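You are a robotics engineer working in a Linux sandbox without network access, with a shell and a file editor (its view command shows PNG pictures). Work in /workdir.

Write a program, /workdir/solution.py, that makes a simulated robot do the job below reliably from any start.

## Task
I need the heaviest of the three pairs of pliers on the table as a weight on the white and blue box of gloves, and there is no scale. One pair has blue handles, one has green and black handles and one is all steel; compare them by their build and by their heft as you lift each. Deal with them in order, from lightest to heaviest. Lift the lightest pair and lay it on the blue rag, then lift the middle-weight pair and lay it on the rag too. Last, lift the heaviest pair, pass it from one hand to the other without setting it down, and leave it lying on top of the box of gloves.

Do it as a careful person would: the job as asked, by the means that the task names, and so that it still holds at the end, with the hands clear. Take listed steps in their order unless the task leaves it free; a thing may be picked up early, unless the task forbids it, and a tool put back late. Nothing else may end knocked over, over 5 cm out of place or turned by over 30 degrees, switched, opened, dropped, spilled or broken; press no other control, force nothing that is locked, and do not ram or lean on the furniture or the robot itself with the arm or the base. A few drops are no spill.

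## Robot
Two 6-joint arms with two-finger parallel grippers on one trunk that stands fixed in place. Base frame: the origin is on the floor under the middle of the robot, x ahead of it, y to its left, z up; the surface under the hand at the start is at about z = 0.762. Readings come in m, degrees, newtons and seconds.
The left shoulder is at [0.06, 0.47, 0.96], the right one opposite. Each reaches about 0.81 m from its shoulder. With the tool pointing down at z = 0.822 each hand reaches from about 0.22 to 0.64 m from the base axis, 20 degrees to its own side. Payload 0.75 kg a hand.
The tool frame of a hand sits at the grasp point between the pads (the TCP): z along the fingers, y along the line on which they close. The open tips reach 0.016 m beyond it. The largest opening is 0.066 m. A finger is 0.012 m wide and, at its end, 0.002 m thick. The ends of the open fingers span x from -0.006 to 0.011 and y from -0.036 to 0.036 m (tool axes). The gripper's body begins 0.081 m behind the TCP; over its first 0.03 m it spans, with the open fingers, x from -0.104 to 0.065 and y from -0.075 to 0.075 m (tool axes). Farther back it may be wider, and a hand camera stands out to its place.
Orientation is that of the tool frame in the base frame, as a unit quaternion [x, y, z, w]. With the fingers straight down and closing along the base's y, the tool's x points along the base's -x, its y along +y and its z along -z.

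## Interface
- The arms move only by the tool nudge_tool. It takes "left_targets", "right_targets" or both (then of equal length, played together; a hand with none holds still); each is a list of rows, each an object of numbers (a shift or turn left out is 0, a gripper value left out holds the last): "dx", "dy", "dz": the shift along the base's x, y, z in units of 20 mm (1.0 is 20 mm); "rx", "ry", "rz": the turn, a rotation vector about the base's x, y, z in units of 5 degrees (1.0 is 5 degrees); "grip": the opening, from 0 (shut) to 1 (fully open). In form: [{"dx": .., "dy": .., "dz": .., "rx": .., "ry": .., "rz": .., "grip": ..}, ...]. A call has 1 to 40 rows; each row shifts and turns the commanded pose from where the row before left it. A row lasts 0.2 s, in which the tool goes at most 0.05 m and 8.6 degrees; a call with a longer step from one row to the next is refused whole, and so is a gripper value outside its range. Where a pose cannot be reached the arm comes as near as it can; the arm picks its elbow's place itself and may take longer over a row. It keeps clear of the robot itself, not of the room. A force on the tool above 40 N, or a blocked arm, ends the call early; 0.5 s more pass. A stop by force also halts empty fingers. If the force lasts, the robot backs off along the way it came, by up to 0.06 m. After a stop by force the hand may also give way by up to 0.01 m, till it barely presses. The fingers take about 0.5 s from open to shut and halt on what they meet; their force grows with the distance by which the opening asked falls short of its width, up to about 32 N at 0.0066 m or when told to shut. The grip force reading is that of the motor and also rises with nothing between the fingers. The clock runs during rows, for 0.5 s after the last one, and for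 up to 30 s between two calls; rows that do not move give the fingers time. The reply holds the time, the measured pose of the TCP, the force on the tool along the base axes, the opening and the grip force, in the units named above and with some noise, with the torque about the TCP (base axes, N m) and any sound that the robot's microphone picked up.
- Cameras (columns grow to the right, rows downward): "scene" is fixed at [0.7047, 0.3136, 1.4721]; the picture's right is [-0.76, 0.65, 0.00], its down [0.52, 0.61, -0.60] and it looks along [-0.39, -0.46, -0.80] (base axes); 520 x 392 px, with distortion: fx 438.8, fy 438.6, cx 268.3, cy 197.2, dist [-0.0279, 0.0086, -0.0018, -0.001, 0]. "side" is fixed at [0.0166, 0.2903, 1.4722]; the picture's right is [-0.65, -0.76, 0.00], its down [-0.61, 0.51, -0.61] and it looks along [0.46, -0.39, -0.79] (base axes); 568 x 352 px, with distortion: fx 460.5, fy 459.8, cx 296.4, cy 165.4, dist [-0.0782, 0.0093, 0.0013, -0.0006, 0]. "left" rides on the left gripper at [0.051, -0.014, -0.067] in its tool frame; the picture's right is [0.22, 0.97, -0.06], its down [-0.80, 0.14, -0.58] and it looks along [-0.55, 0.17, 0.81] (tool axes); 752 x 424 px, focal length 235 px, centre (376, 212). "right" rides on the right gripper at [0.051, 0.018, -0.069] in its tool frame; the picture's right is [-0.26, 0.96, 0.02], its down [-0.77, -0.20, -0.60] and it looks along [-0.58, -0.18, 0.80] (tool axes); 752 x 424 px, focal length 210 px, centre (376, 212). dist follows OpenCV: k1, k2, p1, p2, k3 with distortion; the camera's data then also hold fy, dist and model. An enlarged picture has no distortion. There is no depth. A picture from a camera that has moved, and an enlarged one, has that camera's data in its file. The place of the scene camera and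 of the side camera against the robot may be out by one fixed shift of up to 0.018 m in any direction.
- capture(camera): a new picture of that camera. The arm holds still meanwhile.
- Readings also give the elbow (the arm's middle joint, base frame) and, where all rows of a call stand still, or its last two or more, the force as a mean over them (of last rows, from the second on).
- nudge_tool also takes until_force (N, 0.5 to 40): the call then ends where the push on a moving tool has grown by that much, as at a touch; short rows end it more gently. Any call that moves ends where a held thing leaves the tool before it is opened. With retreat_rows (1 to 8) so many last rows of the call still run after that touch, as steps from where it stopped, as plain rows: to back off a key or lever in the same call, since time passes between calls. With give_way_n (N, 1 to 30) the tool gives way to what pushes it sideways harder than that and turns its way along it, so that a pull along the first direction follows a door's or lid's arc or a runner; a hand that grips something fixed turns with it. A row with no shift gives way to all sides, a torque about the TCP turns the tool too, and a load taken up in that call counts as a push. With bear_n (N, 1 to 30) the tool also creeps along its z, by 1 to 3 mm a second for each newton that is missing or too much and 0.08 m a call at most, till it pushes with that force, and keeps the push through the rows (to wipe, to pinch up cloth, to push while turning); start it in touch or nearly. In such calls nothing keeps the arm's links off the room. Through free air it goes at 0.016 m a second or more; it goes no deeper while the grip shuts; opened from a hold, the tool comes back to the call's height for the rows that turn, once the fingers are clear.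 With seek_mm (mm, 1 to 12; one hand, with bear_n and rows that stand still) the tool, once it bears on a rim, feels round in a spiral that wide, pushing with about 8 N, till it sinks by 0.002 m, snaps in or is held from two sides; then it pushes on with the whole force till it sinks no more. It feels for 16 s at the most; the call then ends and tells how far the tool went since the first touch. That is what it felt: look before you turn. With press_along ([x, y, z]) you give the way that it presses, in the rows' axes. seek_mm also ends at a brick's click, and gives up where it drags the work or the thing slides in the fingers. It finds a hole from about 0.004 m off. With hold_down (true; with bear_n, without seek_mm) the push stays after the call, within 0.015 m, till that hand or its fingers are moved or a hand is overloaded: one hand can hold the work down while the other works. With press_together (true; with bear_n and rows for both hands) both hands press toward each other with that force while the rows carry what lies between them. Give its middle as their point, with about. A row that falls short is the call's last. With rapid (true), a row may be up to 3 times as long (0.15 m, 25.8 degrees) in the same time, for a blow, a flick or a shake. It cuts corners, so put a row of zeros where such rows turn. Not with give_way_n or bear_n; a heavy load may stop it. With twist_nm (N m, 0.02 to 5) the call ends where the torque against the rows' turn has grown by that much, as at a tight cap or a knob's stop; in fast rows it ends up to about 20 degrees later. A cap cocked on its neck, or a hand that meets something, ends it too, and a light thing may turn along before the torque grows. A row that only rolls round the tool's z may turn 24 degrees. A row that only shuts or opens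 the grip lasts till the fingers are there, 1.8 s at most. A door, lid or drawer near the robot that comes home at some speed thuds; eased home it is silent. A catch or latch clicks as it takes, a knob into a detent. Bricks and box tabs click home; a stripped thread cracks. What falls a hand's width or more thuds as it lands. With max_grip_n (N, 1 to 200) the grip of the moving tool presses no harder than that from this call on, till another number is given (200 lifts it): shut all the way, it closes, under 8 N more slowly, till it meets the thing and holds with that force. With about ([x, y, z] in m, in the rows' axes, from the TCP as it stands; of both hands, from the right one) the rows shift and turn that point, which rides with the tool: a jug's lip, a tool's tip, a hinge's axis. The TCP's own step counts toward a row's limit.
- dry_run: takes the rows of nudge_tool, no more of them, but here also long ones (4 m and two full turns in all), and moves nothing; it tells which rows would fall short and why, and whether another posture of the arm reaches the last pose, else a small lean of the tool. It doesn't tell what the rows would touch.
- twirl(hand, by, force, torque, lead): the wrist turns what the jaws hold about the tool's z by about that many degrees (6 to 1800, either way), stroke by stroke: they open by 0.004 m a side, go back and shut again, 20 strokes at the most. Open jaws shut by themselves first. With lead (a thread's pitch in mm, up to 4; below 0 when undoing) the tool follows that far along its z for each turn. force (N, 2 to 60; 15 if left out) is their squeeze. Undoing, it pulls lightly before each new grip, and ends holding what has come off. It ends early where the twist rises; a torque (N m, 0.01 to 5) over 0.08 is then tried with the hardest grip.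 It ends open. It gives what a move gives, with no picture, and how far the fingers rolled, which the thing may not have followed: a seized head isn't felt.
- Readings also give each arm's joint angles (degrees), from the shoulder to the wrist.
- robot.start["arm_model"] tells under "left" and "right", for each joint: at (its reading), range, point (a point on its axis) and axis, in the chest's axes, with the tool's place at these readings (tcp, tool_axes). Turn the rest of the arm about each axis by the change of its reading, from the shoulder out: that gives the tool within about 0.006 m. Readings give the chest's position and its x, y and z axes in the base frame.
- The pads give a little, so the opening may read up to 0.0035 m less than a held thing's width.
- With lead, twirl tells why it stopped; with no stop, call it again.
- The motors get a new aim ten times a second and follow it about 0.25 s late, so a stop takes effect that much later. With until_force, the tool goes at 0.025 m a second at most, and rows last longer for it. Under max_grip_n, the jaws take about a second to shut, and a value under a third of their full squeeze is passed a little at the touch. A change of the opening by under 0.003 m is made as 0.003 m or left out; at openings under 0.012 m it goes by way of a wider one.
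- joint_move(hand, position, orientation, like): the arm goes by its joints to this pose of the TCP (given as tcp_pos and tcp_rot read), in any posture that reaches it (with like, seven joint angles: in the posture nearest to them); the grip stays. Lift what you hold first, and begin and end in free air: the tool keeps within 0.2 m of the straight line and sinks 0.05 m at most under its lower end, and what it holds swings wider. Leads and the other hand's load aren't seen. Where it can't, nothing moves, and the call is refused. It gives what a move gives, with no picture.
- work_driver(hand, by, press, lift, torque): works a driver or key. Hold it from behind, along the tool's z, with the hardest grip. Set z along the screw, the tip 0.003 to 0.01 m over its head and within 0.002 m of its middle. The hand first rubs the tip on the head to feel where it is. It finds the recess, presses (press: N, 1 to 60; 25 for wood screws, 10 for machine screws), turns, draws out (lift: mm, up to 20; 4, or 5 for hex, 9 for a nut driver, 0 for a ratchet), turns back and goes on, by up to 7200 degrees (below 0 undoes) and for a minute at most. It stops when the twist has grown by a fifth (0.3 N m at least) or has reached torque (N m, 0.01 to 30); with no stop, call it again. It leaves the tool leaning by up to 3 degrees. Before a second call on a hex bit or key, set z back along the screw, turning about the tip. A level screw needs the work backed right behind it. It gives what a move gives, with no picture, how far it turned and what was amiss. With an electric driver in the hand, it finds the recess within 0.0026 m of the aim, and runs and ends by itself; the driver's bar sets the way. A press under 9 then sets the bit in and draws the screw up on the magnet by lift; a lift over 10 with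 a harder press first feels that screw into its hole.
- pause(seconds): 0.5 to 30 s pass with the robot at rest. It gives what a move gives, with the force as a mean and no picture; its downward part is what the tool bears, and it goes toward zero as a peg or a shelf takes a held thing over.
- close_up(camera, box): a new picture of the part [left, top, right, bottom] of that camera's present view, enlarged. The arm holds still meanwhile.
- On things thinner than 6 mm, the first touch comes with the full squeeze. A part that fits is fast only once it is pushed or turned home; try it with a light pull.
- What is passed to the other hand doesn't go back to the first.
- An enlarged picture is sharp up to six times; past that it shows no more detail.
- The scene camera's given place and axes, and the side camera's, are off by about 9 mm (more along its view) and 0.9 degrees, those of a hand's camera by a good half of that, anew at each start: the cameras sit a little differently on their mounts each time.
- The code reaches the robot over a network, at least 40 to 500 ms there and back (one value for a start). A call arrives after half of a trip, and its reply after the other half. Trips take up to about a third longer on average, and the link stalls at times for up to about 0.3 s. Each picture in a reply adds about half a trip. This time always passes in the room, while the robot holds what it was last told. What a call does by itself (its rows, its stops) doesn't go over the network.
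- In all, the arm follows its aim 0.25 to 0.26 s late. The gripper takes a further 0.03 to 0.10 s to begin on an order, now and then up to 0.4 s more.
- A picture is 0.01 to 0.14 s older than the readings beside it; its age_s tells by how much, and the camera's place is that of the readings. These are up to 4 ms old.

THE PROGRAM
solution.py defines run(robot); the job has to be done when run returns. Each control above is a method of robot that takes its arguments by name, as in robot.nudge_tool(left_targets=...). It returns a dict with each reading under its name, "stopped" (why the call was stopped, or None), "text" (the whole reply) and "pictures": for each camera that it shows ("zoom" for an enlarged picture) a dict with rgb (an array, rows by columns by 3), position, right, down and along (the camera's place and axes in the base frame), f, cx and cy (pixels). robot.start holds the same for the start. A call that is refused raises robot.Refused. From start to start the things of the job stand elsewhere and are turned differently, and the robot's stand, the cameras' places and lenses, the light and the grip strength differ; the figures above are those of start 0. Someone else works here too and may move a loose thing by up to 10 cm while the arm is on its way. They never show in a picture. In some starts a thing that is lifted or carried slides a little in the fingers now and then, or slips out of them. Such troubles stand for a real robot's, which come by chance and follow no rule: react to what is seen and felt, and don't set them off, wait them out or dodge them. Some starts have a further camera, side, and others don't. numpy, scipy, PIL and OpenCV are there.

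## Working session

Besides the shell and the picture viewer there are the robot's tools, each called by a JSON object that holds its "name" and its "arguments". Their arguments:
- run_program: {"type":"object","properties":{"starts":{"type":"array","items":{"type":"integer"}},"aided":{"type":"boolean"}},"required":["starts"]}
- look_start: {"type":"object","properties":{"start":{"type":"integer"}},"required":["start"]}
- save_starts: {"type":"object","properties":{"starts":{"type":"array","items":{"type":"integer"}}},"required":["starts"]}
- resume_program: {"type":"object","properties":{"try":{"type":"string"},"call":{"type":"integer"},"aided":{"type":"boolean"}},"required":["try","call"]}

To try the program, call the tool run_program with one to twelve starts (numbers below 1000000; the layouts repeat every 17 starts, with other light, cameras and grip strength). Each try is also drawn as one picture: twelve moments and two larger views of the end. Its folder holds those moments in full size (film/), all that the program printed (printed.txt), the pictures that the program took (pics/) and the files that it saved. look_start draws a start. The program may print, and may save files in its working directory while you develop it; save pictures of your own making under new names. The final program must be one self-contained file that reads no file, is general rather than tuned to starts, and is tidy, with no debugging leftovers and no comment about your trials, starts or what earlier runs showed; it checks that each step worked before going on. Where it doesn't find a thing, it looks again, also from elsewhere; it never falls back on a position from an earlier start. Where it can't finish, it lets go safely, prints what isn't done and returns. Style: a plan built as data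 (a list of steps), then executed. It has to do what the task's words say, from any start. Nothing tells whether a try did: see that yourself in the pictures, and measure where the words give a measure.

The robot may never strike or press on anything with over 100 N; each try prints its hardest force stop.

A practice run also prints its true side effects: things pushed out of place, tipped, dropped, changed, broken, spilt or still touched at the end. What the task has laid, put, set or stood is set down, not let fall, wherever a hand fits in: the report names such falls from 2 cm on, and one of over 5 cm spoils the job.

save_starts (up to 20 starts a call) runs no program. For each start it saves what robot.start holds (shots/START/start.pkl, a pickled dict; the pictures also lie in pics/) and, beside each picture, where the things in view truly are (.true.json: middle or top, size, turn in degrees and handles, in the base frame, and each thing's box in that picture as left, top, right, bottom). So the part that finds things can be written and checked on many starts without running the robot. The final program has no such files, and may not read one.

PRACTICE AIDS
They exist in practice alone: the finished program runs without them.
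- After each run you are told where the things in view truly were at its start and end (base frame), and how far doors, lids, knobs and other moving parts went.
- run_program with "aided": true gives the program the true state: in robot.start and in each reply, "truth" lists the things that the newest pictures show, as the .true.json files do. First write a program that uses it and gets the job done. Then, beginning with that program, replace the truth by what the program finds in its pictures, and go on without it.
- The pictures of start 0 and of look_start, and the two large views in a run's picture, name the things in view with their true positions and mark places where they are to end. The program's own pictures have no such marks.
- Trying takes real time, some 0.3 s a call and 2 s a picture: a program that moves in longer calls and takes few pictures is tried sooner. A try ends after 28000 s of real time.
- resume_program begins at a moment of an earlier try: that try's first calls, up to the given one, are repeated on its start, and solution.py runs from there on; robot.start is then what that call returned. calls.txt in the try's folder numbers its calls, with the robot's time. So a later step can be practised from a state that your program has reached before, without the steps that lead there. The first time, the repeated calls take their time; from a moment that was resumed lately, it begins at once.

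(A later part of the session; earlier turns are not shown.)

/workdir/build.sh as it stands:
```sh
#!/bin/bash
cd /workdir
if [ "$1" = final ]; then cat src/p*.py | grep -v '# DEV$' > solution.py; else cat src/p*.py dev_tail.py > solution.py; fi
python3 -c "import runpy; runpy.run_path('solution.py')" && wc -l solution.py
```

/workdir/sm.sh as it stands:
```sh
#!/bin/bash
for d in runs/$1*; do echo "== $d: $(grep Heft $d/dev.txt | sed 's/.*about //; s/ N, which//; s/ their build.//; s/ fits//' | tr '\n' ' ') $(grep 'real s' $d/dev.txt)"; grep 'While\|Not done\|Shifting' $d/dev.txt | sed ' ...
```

{"name": "run_program", "arguments": {"starts": [110,214,215], "aided": true}}

```text
start 110: the program ran to its end; ended at 470 s after 245 calls; force stops 0; side effects: none; picture: runs/022_start110/film.png
truly, at the start (base frame, m): small blue pliers middle [0.422, 0.063, 0.769], turned -110.0 degrees; blue rag middle [0.402, 0.216, 0.768], its own corners [[0.313, 0.288, 0.768], [0.33, 0.132, 0.768], [0.486, 0.146, 0.771], [0.47, 0.302, 0.769]], 100% lying open; green handled pliers middle [0.309, 0.05, 0.77], turned 45.0 degrees; multitool pliers middle [0.589, -0.005, 0.773], turned 105.0 degrees; box of nitrile gloves middle [0.361, -0.13, 0.798], turned 35.0 degrees; cleaner spray trigger middle [0.592, 0.323, 0.946], turned to -0.0 degrees (shut 0.0, open 20.0); cleaner spray middle [0.607, 0.296, 0.878], turned -59.0 degrees; green handled pliers handle middle [0.307, 0.065, 0.77], turned to 0.0 degrees (shut 0.0, open 32.0); small blue pliers handle middle [0.429, 0.051, 0.769], turned to 0.0 degrees (shut 0.0, open 32.0); folded used tissue middle [0.402, -0.323, 0.77], its own corners [[0.396, -0.29, 0.768], [0.393, -0.291, 0.768], [0.393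, -0.291, 0.768], [0.396, -0.291, 0.769]], 29% lying open; medium flat screwdriver bit middle [0.482, -0.278, 0.77], turned 134.0 degrees; multitool handle middle [0.631, 0.029, 0.773], turned to 0.0 degrees (shut 42.0, open 0.0); large cross screwdriver bit middle [0.489, -0.303, 0.77], turned -176.0 degrees; bit extension middle [0.503, -0.304, 0.772], turned -88.0 degrees; oil bottle cap middle [0.785, 0.178, 0.862], turned -125.0 degrees; jar lid middle [0.738, 0.038, 0.86], turned -117.0 degrees
truly, at the end (base frame, m): small blue pliers middle [0.364, 0.218, 0.774], turned -89.0 degrees; blue rag middle [0.392, 0.217, 0.768], its own corners [[0.305, 0.291, 0.768], [0.32, 0.135, 0.768], [0.474, 0.148, 0.771], [0.461, 0.3, 0.769]], 100% lying open; green handled pliers middle [0.422, 0.212, 0.774], turned -79.0 degrees; multitool pliers middle [0.374, -0.154, 0.839], turned 55.0 degrees; box of nitrile gloves middle [0.361, -0.13, 0.798], turned 35.0 degrees; greasy tissue shred middle [0.302, -0.479, 0.77], turned -130.0 degrees; greasy tissue wad middle [0.335, -0.502, 0.77]; red screwdriver middle [0.368, -0.532, 0.774], turned -179.0 degrees; sandpaper strip middle [0.313, -0.509, 0.767], turned -126.0 degrees; sandpaper strip middle [0.349, -0.481, 0.767], turned -138.0 degrees; greasy tissue shred middle [0.361, -0.459, 0.77], turned -173.0 degrees; greasy tissue shred middle [0.376, -0.49, 0.771], turned -172.0 degrees; sandpaper strip middle [0.306, -0.546, 0.768], turned -54.0 degrees; aluminium work tray middle [0.39, -0.442, 0.778], turned -90.0 degrees; sandpaper strip middle [0.29, -0.55, 0.767], turned -102.0 degrees; long bamboo skewer middle [0.366, -0.533, 0.769], turned -153.0 degrees
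truly, parts that move: cleaner spray trigger turns from 0 (shut) to 20 (open) degrees: -0 at the start, -0 to -0 on the way, -0 at the end; green handled pliers handle turns from 0 (shut) to 32 (open) degrees: 0 at the start, 0 to 0 on the way, -0 at the end; small blue pliers handle turns from 0 (shut) to 32 (open) degrees: 0 at the start, 0 to 0 on the way, -0 at the end; multitool handle turns from 42 (shut) to 0 (open) degrees: 0 at the start, 0 to 0 on the way, 0 at the end; black reel crank turns from 0 (shut) to 360 (open) degrees: 0 at the start, 0 to 0 on the way, 0 at the end; black reel bail turns from 0 (shut) to 100 (open) degrees: 0 at the start, 0 to 0 on the way, 0 at the end; black reel drag knob turns from 0 (shut) to 270 (open) degrees: 90 at the start, 90 to 90 on the way, 90 at the end; black reel spool turns from 0 (shut) to 360 (open) degrees: -0 at the start, -0 to -0 on the way, -0 at the end

start 214: the program ran to its end; ended at 492 s after 302 calls; force stops 0; side effects: none; picture: runs/022_start214/film.png
truly, at the start (base frame, m): small blue pliers middle [0.423, -0.232, 0.763], turned -27.0 degrees; blue rag middle [0.433, -0.113, 0.762], its own corners [[0.352, -0.031, 0.762], [0.352, -0.189, 0.762], [0.509, -0.191, 0.765], [0.509, -0.034, 0.763]], 100% lying open; green handled pliers middle [0.347, -0.278, 0.764], turned -95.0 degrees; multitool pliers middle [0.593, -0.257, 0.767], turned 75.0 degrees; box of nitrile gloves middle [0.471, -0.393, 0.792], turned 178.0 degrees; small blue pliers handle middle [0.435, -0.226, 0.763], turned to 0.0 degrees (shut 0.0, open 32.0); green handled pliers handle middle [0.357, -0.288, 0.764], turned to 0.0 degrees (shut 0.0, open 32.0); medium flat screwdriver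 bit middle [0.461, -0.612, 0.764], turned 128.0 degrees; black reel crank middle [0.604, -0.518, 0.771], turned to 0.0 degrees (shut 0.0, open 360.0); folded used tissue middle [0.377, -0.649, 0.763], its own corners [[0.374, -0.615, 0.761], [0.372, -0.616, 0.762], [0.371, -0.616, 0.762], [0.374, -0.616, 0.763]], 29% lying open; large cross screwdriver bit middle [0.465, -0.638, 0.764], turned 178.0 degrees; bit extension middle [0.479, -0.64, 0.766], turned -94.0 degrees; sandpaper sheet middle [0.547, -0.614, 0.759], its own corners [[0.551, -0.557, 0.759], [0.49, -0.613, 0.759], [0.542, -0.671, 0.759], [0.603, -0.616, 0.759]], 100% lying open; black reel middle [0.661, -0.524, 0.808], turned 50.0 degrees; open reel housing middle [0.425, -0.711, 0.77], turned -122.0 degrees; black reel bail middle [0.704, -0.471, 0.801], turned to 0.0 degrees (shut 0.0, open 100.0)
truly, at the end (base frame, m): small blue pliers middle [0.463, -0.112, 0.767], turned 79.0 degrees; blue rag middle [0.429, -0.116, 0.762], its own corners [[0.351, -0.034, 0.762], [0.349, -0.19, 0.762], [0.505, -0.192, 0.765], [0.507, -0.042, 0.763]], 100% lying open; green handled pliers middle [0.402, -0.106, 0.768], turned 91.0 degrees; multitool pliers middle [0.482, -0.365, 0.833], turned -165.0 degrees; box of nitrile gloves middle [0.471, -0.393, 0.792], turned 178.0 degrees; multitool handle middle [0.472, -0.417, 0.833], turned to 0.1 degrees (shut 42.0, open 0.0); folded used tissue middle [0.377, -0.649, 0.763], its own corners [[0.374, -0.615, 0.761], [0.372, -0.616, 0.762], [0.371, -0.616, 0.762], [0.374, -0.616, 0.763]], 29% lying open; medium flat screwdriver bit middle [0.461, -0.612, 0.764], turned 128.0 degrees; large cross screwdriver bit middle [0.465, -0.638, 0.764], turned 178.0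 degrees; bit extension middle [0.479, -0.64, 0.766], turned -94.0 degrees; open reel housing middle [0.425, -0.711, 0.77], turned -122.0 degrees; black reel crank middle [0.604, -0.518, 0.771], turned to 0.0 degrees (shut 0.0, open 360.0); sandpaper sheet middle [0.547, -0.614, 0.759], its own corners [[0.551, -0.557, 0.759], [0.49, -0.613, 0.759], [0.542, -0.671, 0.759], [0.603, -0.616, 0.759]], 100% lying open; greasy tissue shred middle [0.532, -0.658, 0.761], turned -9.0 degrees; aluminium work tray middle [0.353, -0.766, 0.771], turned -96.0 degrees; greasy tissue shred middle [0.36, -0.77, 0.763], turned 157.0 degrees
truly, parts that move: small blue pliers handle turns from 0 (shut) to 32 (open) degrees: 0 at the start, 0 to 0 on the way, -0 at the end; green handled pliers handle turns from 0 (shut) to 32 (open) degrees: 0 at the start, 0 to 0 on the way, 0 at the end; black reel crank turns from 0 (shut) to 360 (open) degrees: 0 at the start, 0 to 0 on the way, 0 at the end; black reel bail turns from 0 (shut) to 100 (open) degrees: 0 at the start, 0 to 0 on the way, 0 at the end; cleaner spray trigger turns from 0 (shut) to 20 (open) degrees: -0 at the start, -0 to -0 on the way, -0 at the end; multitool handle turns from 42 (shut) to 0 (open) degrees: 0 at the start, 0 to 4.5 on the way, 0.1 at the end; black reel rotor turns from 0 (shut) to 360 (open) degrees: 0 at the start, 0 to 0 on the way, 0 at the end; black reel spool turns from 0 (shut) to 360 (open) degrees: -0 at the start, -0 to -0 on the way, -0 at the end

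start 215: the program ran to its end; ended at 376 s after 236 calls; force stops 0; side effects: none; picture: runs/022_start215/film.png
truly, at the start (base frame, m): small blue pliers middle [0.415, 0.0, 0.768], turned 78.0 degrees; blue rag middle [0.44, 0.2, 0.768], its own corners [[0.357, 0.278, 0.768], [0.362, 0.121, 0.768], [0.519, 0.123, 0.771], [0.514, 0.28, 0.768]], 100% lying open; green handled pliers middle [0.464, 0.035, 0.769], turned 82.0 degrees; multitool pliers middle [0.575, 0.044, 0.773], turned 108.0 degrees; box of nitrile gloves middle [0.426, -0.155, 0.798], turned 165.0 degrees; small blue pliers handle middle [0.407, 0.011, 0.769], turned to 0.0 degrees (shut 0.0, open 32.0); green handled pliers handle middle [0.454, 0.045, 0.769], turned to 0.0 degrees (shut 0.0, open 32.0); folded used tissue middle [0.402, -0.338, 0.769], its own corners [[0.398, -0.305, 0.767], [0.395, -0.305, 0.767], [0.395, -0.306, 0.768], [0.398, -0.305, 0.768]], 29% lying open; medium flat screwdriver bit middle [0.485, -0.299, 0.77], turned 130.0 degrees; large cross screwdriver bit middle [0.49, -0.324, 0.77], turned -180.0 degrees; bit extension middle [0.504, -0.326, 0.771], turned -92.0 degrees; open reel housing middle [0.452, -0.399, 0.775], turned -120.0 degrees; sandpaper sheet middle [0.57, -0.298, 0.765], its own corners [[0.573, -0.241, 0.765], [0.513, -0.299, 0.765], [0.567, -0.355, 0.765], [0.627, -0.298, 0.765]], 100% lying open; greasy tissue shred middle [0.557, -0.343, 0.766], turned -8.0 degrees; multitool handle middle [0.614, 0.081, 0.773], turned to 0.0 degrees (shut 42.0, open 0.0); black reel crank middle [0.658, -0.229, 0.776], turned to 0.0 degrees (shut 0.0, open 360.0)
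truly, at the end (base frame, m): small blue pliers middle [0.469, 0.205, 0.773], turned 108.0 degrees; blue rag middle [0.435, 0.202, 0.768], its own corners [[0.353, 0.275, 0.768], [0.361, 0.121, 0.768], [0.517, 0.133, 0.771], [0.507, 0.283, 0.768]], 100% lying open; green handled pliers middle [0.409, 0.208, 0.773], turned 100.0 degrees; multitool pliers middle [0.391, -0.174, 0.839], turned 6.0 degrees; box of nitrile gloves middle [0.426, -0.155, 0.798], turned 165.0 degrees; greasy tissue shred middle [0.291, -0.486, 0.77], turned -134.0 degrees; greasy tissue wad middle [0.322, -0.511, 0.77]; greasy tissue shred middle [0.352, -0.47, 0.77], turned -177.0 degrees; sandpaper strip middle [0.338, -0.492, 0.767], turned -142.0 degrees; sandpaper strip middle [0.3, -0.517, 0.767], turned -130.0 degrees; red screwdriver middle [0.353, -0.543, 0.773], turned 177.0 degrees; greasy tissue shred middle [0.364, -0.503, 0.77], turned -176.0 degrees; aluminium work tray middle [0.382, -0.456, 0.777], turned -94.0 degrees; greasy tissue shred middle [0.389, -0.46, 0.768], turned 159.0 degrees; sandpaper strip middle [0.383, -0.493, 0.767], turned -163.0 degrees; sandpaper strip middle [0.29, -0.554, 0.767], turned -59.0 degrees
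truly, parts that move: small blue pliers handle turns from 0 (shut) to 32 (open) degrees: 0 at the start, 0 to 0 on the way, -0 at the end; green handled pliers handle turns from 0 (shut) to 32 (open) degrees: 0 at the start, 0 to 0 on the way, -0 at the end; multitool handle turns from 42 (shut) to 0 (open) degrees: 0 at the start, 0 to 0.1 on the way, 0 at the end; black reel crank turns from 0 (shut) to 360 (open) degrees: 0 at the start, 0 to 0 on the way, 0 at the end; black reel drag knob turns from 0 (shut) to 270 (open) degrees: 90 at the start, 90 to 90 on the way, 90 at the end; black reel bail turns from 0 (shut) to 100 (open) degrees: 0 at the start, 0 to 0 on the way, 0 at the end; black reel spool turns from 0 (shut) to 360 (open) degrees: -0 at the start, -0 to -0 on the way, -0 at the end; black reel rotor turns from 0 (shut) to 360 (open) degrees: 0 at the start, 0 to 0 on the way, 0 at the end
```

```bash
cd /workdir && ./sm.sh 022; for d in runs/022*; do echo == $d; grep -h "align\|find box\|note box\|error\|find all" $d/dev.txt | head -16 | cut -c1-130; done; ./build.sh final; awk 'length>120' solution.py | wc -l; grep -c DEV solution.py; cp solution.py v/sol_023.py; rm -rf v/src_023; cp -r src v/src_023
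```

```text
== runs/022_start110: 1.4 2.1 3.9  [245] real s 649 cpu 66
== runs/022_start214: 0.5 1.3 3.8  [302] real s 634 cpu 64
[158] Shifting the all-steel pliers on the table, to where the next hand can reach them.
== runs/022_start215: 2.2 3.1 3.4  [236] real s 538 cpu 54
== runs/022_start110
[28]    align scene [-13.9679  -7.6354 -16.2204]
[29]    align side [0. 0. 0.]
[32]    find box of gloves 1.45 [ 0.3629 -0.1141  0.8403]
[32]    note box of gloves [ 0.3629 -0.1141  0.774 ] 34 size 1.005 hinge 0 m 1.45 sh 1.00
[33]    find all-steel pliers 0.51 [ 0.2346 -0.0768  0.7819]
[34]    find all-steel pliers 0.57 [ 0.3138 -0.073   0.7817]
[37]    find all-steel pliers 0.58 [ 0.3071 -0.0324  0.7816]
[43]    find all-steel pliers 0.55 [ 0.3215 -0.0644  0.7816]
[44]    find all-steel pliers 1.1 [0.6023 0.026  0.7818]
[59]    error left [-3.1893  7.9854  8.2675]
[88]    error left [ 1.6841  6.293  11.0231]
[104]    error left [11.2865  5.7504 12.1842]
[114]    error left [-4.6003  7.0675  8.4387]
[143]    error left [ 2.2868  7.7021 10.9673]
[159]    error left [3.5929 7.582  8.6469]
[169]    error left [-5.4946  9.614  15.5965]
== runs/022_start214
[25]    align scene [7.6128 2.9364 9.8703]
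[26]    align side [14.9068 -2.0512 -9.3225]
[29]    find box of gloves 1.45 [ 0.4757 -0.3912  0.8184]
[29]    note box of gloves [ 0.4757 -0.3912  0.7522] 178 size 1.002 hinge 0 m 1.45 sh 1.00
[30]    find all-steel pliers 1.21 [ 0.6199 -0.249   0.7601]
[42]    error right [  2.3969 -12.8938  -7.5413]
[71]    error right [  6.7658 -12.3498 -10.3128]
[88]    error right [11.6068 -9.5786 -6.9719]
[98]    error right [-0.8276 -9.642  -9.1051]
[128]    error right [16.6609 -7.3691 -8.5326]
[143]    error right [14.0388 -7.4646 -6.7958]
[170]    error right [ -0.6546 -12.799  -15.536 ]
[236]    error left [-2.6584  7.6928  1.117 ]
[282]    note box of gloves [ 0.4757 -0.3912  0.7522] 180 size 1.002 hinge 0 m 1.18 sh 0.20
[282]    error right [-2.6154 -5.8827 -9.2114]
[297]    note box of gloves [ 0.4757 -0.3912  0.7522] 179 size 1.002 hinge 0 m 0.93 sh 0.57
== runs/022_start215
[30]    align scene [-33.2259   7.8288  -2.5042]
[31]    align side [ 0.9071 -1.7554 -7.9119]
[34]    find box of gloves 1.2 [ 0.4285 -0.1563  0.8326]
[34]    note box of gloves [ 0.4285 -0.1563  0.7658] 164 size 1.012 hinge 0 m 1.20 sh 1.00
[35]    find all-steel pliers 1.02 [0.5875 0.0655 0.7737]
[48]    error left [-3.7419  2.4832  1.0266]
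[76]    error left [-1.2952 -0.8944  2.3256]
[92]    error left [5.454  0.1651 2.9035]
[103]    error left [-4.4586  3.27   -1.1634]
[133]    error left [ 5.2138 -5.5401  1.836 ]
[149]    error left [ 5.5022 -2.2432  3.2187]
[162]    error left [-1.4516  5.2001  1.2185]
[215]    note box of gloves [ 0.4285 -0.1563  0.7658] 164 size 1.012 hinge 0 m 1.24 sh 0.35
[215]    error right [ 5.1738  1.4543 -6.8589]
[231]    note box of gloves [ 0.4285 -0.1563  0.7658] 165 size 1.012 hinge 0 m 1.04 sh 0.86
[231]    error right [  4.9984   0.4688 -19.3133]
2018 solution.py
0
0
```

{"name": "run_program", "arguments": {"starts": [120,122,123,124,125,126,127,128,134,135,148,163]}}

```text
start 120: the program ran to its end; ended at 376 s after 241 calls; force stops 0; side effects: none; picture: runs/023_start120/film.png
truly, at the start (base frame, m): small blue pliers middle [0.386, -0.019, 0.769], turned -10.0 degrees; blue rag middle [0.394, 0.148, 0.768], its own corners [[0.311, 0.228, 0.768], [0.316, 0.07, 0.768], [0.472, 0.072, 0.771], [0.469, 0.229, 0.769]], 100% lying open; green handled pliers middle [0.284, -0.061, 0.77], turned 88.0 degrees; multitool pliers middle [0.564, 0.022, 0.773], turned 139.0 degrees; box of nitrile gloves middle [0.441, -0.192, 0.798], turned 174.0 degrees; small blue pliers handle middle [0.397, -0.011, 0.769], turned to 0.0 degrees (shut 0.0, open 32.0); cleaner spray trigger middle [0.669, 0.217, 0.946], turned to -0.0 degrees (shut 0.0, open 20.0); green handled pliers handle middle [0.273, -0.052, 0.77], turned to 0.0 degrees (shut 0.0, open 32.0); multitool handle middle [0.579, 0.073, 0.773], turned to 0.0 degrees (shut 42.0, open 0.0); cleaner spray middle [0.683, 0.189, 0.878], turned -63.0 degrees; medium flat screwdriver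 bit middle [0.436, -0.35, 0.77], turned 130.0 degrees; folded used tissue middle [0.353, -0.389, 0.77], its own corners [[0.349, -0.356, 0.768], [0.347, -0.356, 0.768], [0.346, -0.356, 0.768], [0.349, -0.356, 0.769]], 29% lying open; large cross screwdriver bit middle [0.441, -0.376, 0.77], turned 180.0 degrees; bit extension middle [0.455, -0.378, 0.772], turned -92.0 degrees; black reel crank middle [0.552, -0.326, 0.777], turned to 0.0 degrees (shut 0.0, open 360.0); sandpaper sheet middle [0.521, -0.35, 0.765], its own corners [[0.525, -0.293, 0.765], [0.464, -0.35, 0.765], [0.518, -0.407, 0.765], [0.578, -0.35, 0.765]], 100% lying open
truly, at the end (base frame, m): small blue pliers middle [0.427, 0.147, 0.774], turned 91.0 degrees; blue rag middle [0.39, 0.151, 0.768], its own corners [[0.308, 0.229, 0.768], [0.313, 0.072, 0.768], [0.468, 0.075, 0.772], [0.465, 0.231, 0.769]], 100% lying open; green handled pliers middle [0.356, 0.149, 0.774], turned -91.0 degrees; multitool pliers middle [0.435, -0.218, 0.839], turned 13.0 degrees; box of nitrile gloves middle [0.441, -0.192, 0.798], turned 174.0 degrees; aluminium work tray middle [0.332, -0.507, 0.778], turned -95.0 degrees; folded used tissue middle [0.353, -0.389, 0.77], its own corners [[0.349, -0.356, 0.768], [0.347, -0.356, 0.768], [0.346, -0.356, 0.768], [0.349, -0.356, 0.769]], 29% lying open; greasy tissue shred middle [0.339, -0.511, 0.769], turned 158.0 degrees; greasy tissue shred middle [0.302, -0.521, 0.77], turned -177.0 degrees; open reel housing middle [0.402, -0.45, 0.776], turned -121.0 degrees; sandpaper strip middle [0.385, -0.507, 0.767], turned 159.0 degrees; sandpaper strip middle [0.288, -0.543, 0.767], turned -142.0 degrees; sandpaper strip middle [0.333, -0.544, 0.767], turned -164.0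 degrees; greasy tissue shred middle [0.314, -0.553, 0.771], turned -176.0 degrees; greasy tissue shred middle [0.401, -0.51, 0.77], turned -163.0 degrees; greasy tissue shred middle [0.241, -0.536, 0.77], turned -134.0 degrees
truly, parts that move: small blue pliers handle turns from 0 (shut) to 32 (open) degrees: 0 at the start, 0 to 0 on the way, 0 at the end; cleaner spray trigger turns from 0 (shut) to 20 (open) degrees: -0 at the start, -0 to -0 on the way, -0 at the end; green handled pliers handle turns from 0 (shut) to 32 (open) degrees: 0 at the start, 0 to 0 on the way, 0 at the end; multitool handle turns from 42 (shut) to 0 (open) degrees: 0 at the start, 0 to 0.1 on the way, 0.1 at the end; black reel crank turns from 0 (shut) to 360 (open) degrees: 0 at the start, 0 to 0 on the way, 0 at the end; black reel bail turns from 0 (shut) to 100 (open) degrees: 0 at the start, 0 to 0 on the way, 0 at the end; black reel drag knob turns from 0 (shut) to 270 (open) degrees: 90 at the start, 90 to 90 on the way, 90 at the end; black reel spool turns from 0 (shut) to 360 (open) degrees: -0 at the start, -0 to -0 on the way, -0 at the end
Done: find the things.
From lightest to heaviest by build: blue-handled pliers, green-and-black pliers, all-steel pliers
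Done: compare the pliers by their build.
Heft of the blue-handled pliers: about 0.3 N, which fits their build.
Done: lift the lightest pliers.
Done: lay the lightest pliers on the rag.
Heft of the green-and-black pliers: about 1.6 N, which fits their build.
Done: lift the middle-weight pliers.
Done: lay the middle-weight pliers on the rag.
Heft of the all-steel pliers: about 3.3 N, which fits their build.
Done: lift the heaviest pliers.
Done: pass the heaviest pliers to the other hand.
Done: lay the heaviest pliers on the box of gloves.
Done: take the hands clear and check the result.

start 122: the program ran to its end; ended at 421 s after 268 calls; force stops 0; side effects: none; picture: runs/023_start122/film.png
truly, at the start (base frame, m): small blue pliers middle [0.438, -0.034, 0.759], turned 85.0 degrees; blue rag middle [0.441, 0.181, 0.759], its own corners [[0.358, 0.26, 0.758], [0.362, 0.102, 0.759], [0.519, 0.104, 0.762], [0.516, 0.261, 0.759]], 100% lying open; green handled pliers middle [0.398, 0.027, 0.76], turned 82.0 degrees; multitool pliers middle [0.619, 0.088, 0.763], turned 118.0 degrees; box of nitrile gloves middle [0.49, -0.177, 0.788], turned -171.0 degrees; small blue pliers handle middle [0.428, -0.024, 0.759], turned to 0.0 degrees (shut 0.0, open 32.0); green handled pliers handle middle [0.388, 0.038, 0.76], turned to 0.0 degrees (shut 0.0, open 32.0); cleaner spray trigger middle [0.679, 0.254, 0.936], turned to -0.0 degrees (shut 0.0, open 20.0); cleaner spray middle [0.655, 0.236, 0.868], turned -143.0 degrees; medium flat screwdriver bit middle [0.482, -0.318, 0.761], turned 130.0 degrees; folded used tissue middle [0.399, -0.357, 0.76], its own corners [[0.395, -0.324, 0.758], [0.393, -0.324, 0.758], [0.392, -0.324,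 0.759], [0.395, -0.324, 0.759]], 29% lying open; multitool handle middle [0.651, 0.13, 0.764], turned to 0.0 degrees (shut 42.0, open 0.0); large cross screwdriver bit middle [0.487, -0.344, 0.761], turned 180.0 degrees; bit extension middle [0.501, -0.346, 0.762], turned -93.0 degrees; black reel crank middle [0.641, -0.185, 0.767], turned to 0.0 degrees (shut 0.0, open 360.0); sandpaper sheet middle [0.567, -0.318, 0.756], its own corners [[0.571, -0.261, 0.756], [0.51, -0.318, 0.756], [0.564, -0.375, 0.756], [0.624, -0.318, 0.756]], 100% lying open
truly, at the end (base frame, m): small blue pliers middle [0.409, 0.183, 0.764], turned -98.0 degrees; blue rag middle [0.44, 0.181, 0.759], its own corners [[0.358, 0.26, 0.758], [0.363, 0.102, 0.759], [0.518, 0.107, 0.762], [0.515, 0.261, 0.759]], 100% lying open; green handled pliers middle [0.466, 0.17, 0.764], turned -104.0 degrees; multitool pliers middle [0.487, -0.147, 0.829], turned -149.0 degrees; box of nitrile gloves middle [0.488, -0.177, 0.788], turned -171.0 degrees; greasy tissue shred middle [0.286, -0.504, 0.76], turned -135.0 degrees; greasy tissue shred middle [0.348, -0.489, 0.761], turned -177.0 degrees; greasy tissue wad middle [0.318, -0.529, 0.761]; sandpaper strip middle [0.333, -0.51, 0.758], turned -142.0 degrees; greasy tissue shred middle [0.36, -0.521, 0.761], turned -176.0 degrees; sandpaper strip middle [0.296, -0.535, 0.758], turned -131.0 degrees; red screwdriver middle [0.348, -0.562, 0.764], turned 177.0 degrees; aluminium work tray middle [0.378, -0.474, 0.768], turned -95.0 degrees; greasy tissue shred middle [0.385, -0.478, 0.759], turned 158.0 degrees; sandpaper strip middle [0.379, -0.512, 0.758], turned -164.0 degrees; long bamboo skewer middle [0.346, -0.563, 0.759], turned -157.0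 degrees
truly, parts that move: small blue pliers handle turns from 0 (shut) to 32 (open) degrees: 0 at the start, 0 to 0 on the way, -0 at the end; green handled pliers handle turns from 0 (shut) to 32 (open) degrees: 0 at the start, 0 to 0 on the way, -0 at the end; cleaner spray trigger turns from 0 (shut) to 20 (open) degrees: -0 at the start, -0 to -0 on the way, -0 at the end; multitool handle turns from 42 (shut) to 0 (open) degrees: 0 at the start, 0 to 0.4 on the way, 0.4 at the end; black reel crank turns from 0 (shut) to 360 (open) degrees: 0 at the start, 0 to 0 on the way, 0 at the end; gold spooled reel crank turns from 0 (shut) to 360 (open) degrees: 0 at the start, 0 to 0 on the way, 0 at the end; black reel rotor turns from 0 (shut) to 360 (open) degrees: 0 at the start, 0 to 0 on the way, 0 at the end
Done: find the things.
From lightest to heaviest by build: blue-handled pliers, green-and-black pliers, all-steel pliers
Done: compare the pliers by their build.
Heft of the blue-handled pliers: about 0.0 N, which fits their build.
Done: lift the lightest pliers.
Done: lay the lightest pliers on the rag.
Heft of the green-and-black pliers: about 2.6 N, which fits their build.
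Done: lift the middle-weight pliers.
Done: lay the middle-weight pliers on the rag.
Heft of the all-steel pliers: about 4.3 N, which fits their build.
Done: lift the heaviest pliers.
Done: pass the heaviest pliers to the other hand.
Done: lay the heaviest pliers on the box of gloves.
Done: take the hands clear and check the result.

start 123: the program ran to its end; ended at 380 s after 236 calls; force stops 0; side effects: none; picture: runs/023_start123/film.png
truly, at the start (base frame, m): small blue pliers middle [0.386, 0.004, 0.764], turned 78.0 degrees; blue rag middle [0.371, 0.169, 0.763], its own corners [[0.285, 0.244, 0.763], [0.297, 0.087, 0.763], [0.453, 0.097, 0.766], [0.442, 0.253, 0.763]], 100% lying open; green handled pliers middle [0.273, -0.017, 0.765], turned 83.0 degrees; multitool pliers middle [0.525, 0.092, 0.768], turned 2.0 degrees; box of nitrile gloves middle [0.41, -0.177, 0.793], turned -91.0 degrees; medium flat screwdriver bit middle [0.437, -0.327, 0.765], turned 133.0 degrees; large cross screwdriver bit middle [0.443, -0.352, 0.765], turned -177.0 degrees; bit extension middle [0.457, -0.353, 0.766], turned -90.0 degrees; small blue pliers handle middle [0.378, 0.015, 0.764], turned to 0.0 degrees (shut 0.0, open 32.0); folded used tissue middle [0.356, -0.369, 0.764], its own corners [[0.351, -0.337, 0.762], [0.348, -0.337, 0.763], [0.348, -0.337, 0.763], [0.351, -0.337, 0.764]], 29% lying open; green handled pliers handle middle [0.263, -0.007, 0.765], turned to 0.0 degrees (shut 0.0, open 32.0); sandpaper sheet middle [0.522, -0.322, 0.76], its own corners [[0.523, -0.266, 0.76], [0.465, -0.325, 0.76], [0.522, -0.379, 0.76], [0.579, -0.32, 0.76]], 100% lying open; cleaner spray trigger middle [0.625, 0.234, 0.94], turned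 to -0.0 degrees (shut 0.0, open 20.0); open reel housing middle [0.408, -0.428, 0.771], turned -118.0 degrees; cleaner spray middle [0.609, 0.208, 0.872], turned -121.0 degrees; multitool handle middle [0.549, 0.044, 0.768], turned to 0.0 degrees (shut 42.0, open 0.0)
truly, at the end (base frame, m): small blue pliers middle [0.338, 0.166, 0.768], turned -92.0 degrees; blue rag middle [0.376, 0.169, 0.763], its own corners [[0.29, 0.244, 0.763], [0.304, 0.089, 0.763], [0.458, 0.098, 0.766], [0.445, 0.251, 0.763]], 100% lying open; green handled pliers middle [0.411, 0.173, 0.769], turned 93.0 degrees; multitool pliers middle [0.431, -0.189, 0.834], turned 105.0 degrees; box of nitrile gloves middle [0.41, -0.177, 0.793], turned -91.0 degrees; aluminium work tray middle [0.341, -0.488, 0.772], turned -92.0 degrees; greasy tissue shred middle [0.311, -0.504, 0.765], turned -174.0 degrees; greasy tissue shred middle [0.348, -0.492, 0.764], turned 161.0 degrees; cover screw middle [0.359, -0.484, 0.764], turned -162.0 degrees; cover screw middle [0.369, -0.479, 0.764], turned 163.0 degrees; sandpaper strip middle [0.298, -0.526, 0.762], turned -140.0 degrees; greasy tissue shred middle [0.325, -0.536, 0.765], turned -173.0 degrees; sandpaper strip middle [0.343, -0.525, 0.762], turned -161.0 degrees; greasy tissue shred middle [0.251, -0.522, 0.765], turned -132.0 degrees; greasy tissue wad middle [0.284, -0.546, 0.765]; spool shaft middle [0.358, -0.535, 0.764], turned -142.0 degrees
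truly, parts that move: small blue pliers handle turns from 0 (shut) to 32 (open) degrees: 0 at the start, 0 to 0 on the way, -0 at the end; green handled pliers handle turns from 0 (shut) to 32 (open) degrees: 0 at the start, 0 to 0 on the way, -0 at the end; cleaner spray trigger turns from 0 (shut) to 20 (open) degrees: -0 at the start, -0 to -0 on the way, -0 at the end; multitool handle turns from 42 (shut) to 0 (open) degrees: 0 at the start, 0 to 18 on the way, 0.4 at the end; black reel crank turns from 0 (shut) to 360 (open) degrees: 0 at the start, 0 to 0 on the way, 0 at the end; gold spooled reel crank turns from 0 (shut) to 360 (open) degrees: 0 at the start, 0 to 0 on the way, 0 at the end
Done: find the things.
From lightest to heaviest by build: blue-handled pliers, green-and-black pliers, all-steel pliers
Done: compare the pliers by their build.
Heft of the blue-handled pliers: about 1.0 N, which fits their build.
Done: lift the lightest pliers.
Done: lay the lightest pliers on the rag.
Heft of the green-and-black pliers: about 1.3 N, which fits their build.
Done: lift the middle-weight pliers.
Done: lay the middle-weight pliers on the rag.
Heft of the all-steel pliers: about 3.3 N, which fits their build.
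Done: lift the heaviest pliers.
Done: pass the heaviest pliers to the other hand.
Done: lay the heaviest pliers on the box of gloves.
Done: take the hands clear and check the result.

start 124: the program ran to its end; ended at 382 s after 232 calls; force stops 0; side effects: none; picture: runs/023_start124/film.png
truly, at the start (base frame, m): small blue pliers middle [0.335, 0.073, 0.769], turned -163.0 degrees; blue rag middle [0.332, 0.275, 0.768], its own corners [[0.238, 0.339, 0.768], [0.267, 0.185, 0.768], [0.422, 0.212, 0.771], [0.392, 0.366, 0.768]], 100% lying open; green handled pliers middle [0.264, 0.118, 0.77], turned -172.0 degrees; multitool pliers middle [0.455, 0.1, 0.773], turned 107.0 degrees; box of nitrile gloves middle [0.368, -0.088, 0.798], turned 20.0 degrees; small blue pliers handle middle [0.33, 0.061, 0.769], turned to 0.0 degrees (shut 0.0, open 32.0); green handled pliers handle middle [0.257, 0.105, 0.77], turned to 0.0 degrees (shut 0.0, open 32.0); folded used tissue middle [0.378, -0.262, 0.769], its own corners [[0.369, -0.23, 0.767], [0.367, -0.231, 0.768], [0.367, -0.231, 0.768], [0.37, -0.231, 0.769]], 29% lying open; medium flat screwdriver bit middle [0.454, -0.211, 0.77], turned 139.0 degrees; large cross screwdriver bit middle [0.463, -0.235, 0.77], turned -171.0 degrees; bit extension middle [0.477, -0.235, 0.771], turned -83.0 degrees; multitool handle middle [0.495, 0.136, 0.773], turned to 0.0 degrees (shut 42.0, open 0.0); sandpaper sheet middle [0.538, -0.197, 0.765], its own corners [[0.532, -0.14, 0.765], [0.482, -0.206, 0.765], [0.544, -0.253, 0.765], [0.594, -0.187, 0.765]], 100% lying open; open reel housing middle [0.437, -0.315, 0.776], turned -111.0 degrees; greasy tissue shred middle [0.532, -0.243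, 0.766], turned 2.0 degrees; cleaner spray trigger middle [0.658, 0.389, 0.945], turned to -0.0 degrees (shut 0.0, open 20.0)
truly, at the end (base frame, m): small blue pliers middle [0.361, 0.281, 0.773], turned -95.0 degrees; blue rag middle [0.333, 0.276, 0.768], its own corners [[0.239, 0.34, 0.768], [0.271, 0.188, 0.768], [0.422, 0.217, 0.771], [0.394, 0.363, 0.768]], 99% lying open; green handled pliers middle [0.309, 0.273, 0.774], turned 93.0 degrees; multitool pliers middle [0.366, -0.06, 0.839], turned -136.0 degrees; box of nitrile gloves middle [0.368, -0.088, 0.798], turned 20.0 degrees; red screwdriver middle [0.362, -0.473, 0.773], turned -174.0 degrees; greasy tissue wad middle [0.327, -0.446, 0.77]; sandpaper strip middle [0.306, -0.455, 0.767], turned -121.0 degrees; greasy tissue shred middle [0.292, -0.426, 0.77], turned -125.0 degrees; sandpaper strip middle [0.301, -0.493, 0.767], turned -50.0 degrees; sandpaper strip middle [0.286, -0.498, 0.767], turned -97.0 degrees; sandpaper strip middle [0.311, -0.499, 0.767], turned -159.0 degrees; sandpaper strip middle [0.302, -0.51, 0.767], turned -96.0 degrees; sandpaper strip middle [0.282, -0.51, 0.767], turned -56.0 degrees; sandpaper strip middle [0.299, -0.521, 0.767], turned -158.0 degrees; sandpaper strip middle [0.277, -0.519, 0.767], turned -50.0 degrees
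truly, parts that move: small blue pliers handle turns from 0 (shut) to 32 (open) degrees: 0 at the start, 0 to 0 on the way, -0 at the end; green handled pliers handle turns from 0 (shut) to 32 (open) degrees: 0 at the start, 0 to 0 on the way, -0 at the end; multitool handle turns from 42 (shut) to 0 (open) degrees: 0 at the start, 0 to 0.7 on the way, 0.7 at the end; cleaner spray trigger turns from 0 (shut) to 20 (open) degrees: -0 at the start, -0 to -0 on the way, -0 at the end; black reel bail turns from 0 (shut) to 100 (open) degrees: 0 at the start, 0 to 0 on the way, 0 at the end; black reel spool turns from 0 (shut) to 360 (open) degrees: -0 at the start, -0 to -0 on the way, -0 at the end; black reel rotor turns from 0 (shut) to 360 (open) degrees: 0 at the start, 0 to 0 on the way, 0 at the end; black reel crank turns from 0 (shut) to 360 (open) degrees: 0 at the start, 0 to 0 on the way, 0 at the end
Done: find the things.
From lightest to heaviest by build: blue-handled pliers, green-and-black pliers, all-steel pliers
Done: compare the pliers by their build.
Heft of the blue-handled pliers: about 1.2 N, which fits their build.
Done: lift the lightest pliers.
Done: lay the lightest pliers on the rag.
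Heft of the green-and-black pliers: about 2.3 N, which fits their build.
Done: lift the middle-weight pliers.
Done: lay the middle-weight pliers on the rag.
Heft of the all-steel pliers: about 2.2 N, which fits their build.
Done: lift the heaviest pliers.
Done: pass the heaviest pliers to the other hand.
Done: lay the heaviest pliers on the box of gloves.
Done: take the hands clear and check the result.

start 125: the program ran to its end; ended at 404 s after 239 calls; force stops 0; side effects: none; picture: runs/023_start125/film.png
truly, at the start (base frame, m): small blue pliers middle [0.402, 0.061, 0.767], turned -152.0 degrees; blue rag middle [0.46, 0.218, 0.766], its own corners [[0.375, 0.294, 0.766], [0.384, 0.137, 0.766], [0.538, 0.144, 0.768], [0.533, 0.3, 0.766]], 100% lying open; green handled pliers middle [0.442, -0.014, 0.768], turned 5.0 degrees; multitool pliers middle [0.626, 0.097, 0.771], turned -167.0 degrees; box of nitrile gloves middle [0.517, -0.139, 0.796], turned 168.0 degrees; green handled pliers handle middle [0.45, -0.002, 0.768], turned to 0.0 degrees (shut 0.0, open 32.0); small blue pliers handle middle [0.399, 0.048, 0.767], turned to 0.0 degrees (shut 0.0, open 32.0); folded used tissue middle [0.434, -0.321, 0.767], its own corners [[0.43, -0.288, 0.765], [0.427, -0.288, 0.766], [0.427, -0.288, 0.766], [0.43, -0.288, 0.767]], 29% lying open; medium flat screwdriver bit middle [0.516, -0.28, 0.768], turned 131.0 degrees; large cross screwdriver bit middle [0.522, -0.305, 0.768], turned -178.0 degrees; bit extension middle [0.536, -0.306, 0.769], turned -91.0 degrees; multitool handle middle [0.593, 0.139, 0.771], turned to 0.0 degrees (shut 42.0, open 0.0); cleaner spray trigger middle [0.712, 0.287, 0.943], turned to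 -0.0 degrees (shut 0.0, open 20.0); open reel housing middle [0.485, -0.38, 0.774], turned -119.0 degrees; sandpaper sheet middle [0.602, -0.277, 0.763], its own corners [[0.603, -0.22, 0.763], [0.545, -0.279, 0.763], [0.6, -0.334, 0.763], [0.659, -0.275, 0.763]], 100% lying open; black reel crank middle [0.656, -0.185, 0.774], turned to 0.0 degrees (shut 0.0, open 360.0)
truly, at the end (base frame, m): small blue pliers middle [0.462, 0.25, 0.771], turned 167.0 degrees; blue rag middle [0.459, 0.218, 0.766], its own corners [[0.378, 0.294, 0.766], [0.384, 0.137, 0.766], [0.538, 0.146, 0.772], [0.53, 0.302, 0.766]], 100% lying open; green handled pliers middle [0.47, 0.182, 0.772], turned 1.0 degrees; multitool pliers middle [0.526, -0.108, 0.837], turned -163.0 degrees; box of nitrile gloves middle [0.515, -0.141, 0.796], turned 169.0 degrees; greasy tissue shred middle [0.326, -0.471, 0.768], turned -133.0 degrees; greasy tissue wad middle [0.359, -0.496, 0.768]; sandpaper strip middle [0.337, -0.502, 0.765], turned -129.0 degrees; red screwdriver middle [0.39, -0.527, 0.771], turned 178.0 degrees; sandpaper strip middle [0.374, -0.476, 0.765], turned -141.0 degrees; greasy tissue shred middle [0.387, -0.454, 0.768], turned -176.0 degrees; sandpaper strip middle [0.327, -0.539, 0.766], turned -57.0 degrees; sandpaper strip middle [0.311, -0.542, 0.765], turned -105.0 degrees; greasy tissue shred middle [0.4, -0.486, 0.768], turned -174.0 degrees; sandpaper strip middle [0.306, -0.553, 0.766], turned -64.0 degrees; sandpaper strip middle [0.336, -0.546, 0.765], turned -167.0 degrees
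truly, parts that move: green handled pliers handle turns from 0 (shut) to 32 (open) degrees: 0 at the start, 0 to 1.8 on the way, 0.3 at the end; small blue pliers handle turns from 0 (shut) to 32 (open) degrees: 0 at the start, 0 to 0 on the way, -0 at the end; multitool handle turns from 42 (shut) to 0 (open) degrees: 0 at the start, 0 to 42 on the way, 8 at the end; cleaner spray trigger turns from 0 (shut) to 20 (open) degrees: -0 at the start, -0 to -0 on the way, -0 at the end; black reel crank turns from 0 (shut) to 360 (open) degrees: 0 at the start, 0 to 0 on the way, 0 at the end; black reel bail turns from 0 (shut) to 100 (open) degrees: 0 at the start, 0 to 0 on the way, 0 at the end; black reel rotor turns from 0 (shut) to 360 (open) degrees: 0 at the start, 0 to 0 on the way, 0 at the end; black reel spool turns from 0 (shut) to 360 (open) degrees: -0 at the start, -0 to -0 on the way, -0 at the end
Done: find the things.
From lightest to heaviest by build: blue-handled pliers, green-and-black pliers, all-steel pliers
Done: compare the pliers by their build.
Heft of the blue-handled pliers: about -0.0 N, which fits their build.
Done: lift the lightest pliers.
Done: lay the lightest pliers on the rag.
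Heft of the green-and-black pliers: about 3.2 N, which fits their build.
Done: lift the middle-weight pliers.
Done: lay the middle-weight pliers on the rag.
Heft of the all-steel pliers: about 3.7 N, which fits their build.
Done: lift the heaviest pliers.
Done: pass the heaviest pliers to the other hand.
Done: lay the heaviest pliers on the box of gloves.
Done: take the hands clear and check the result.

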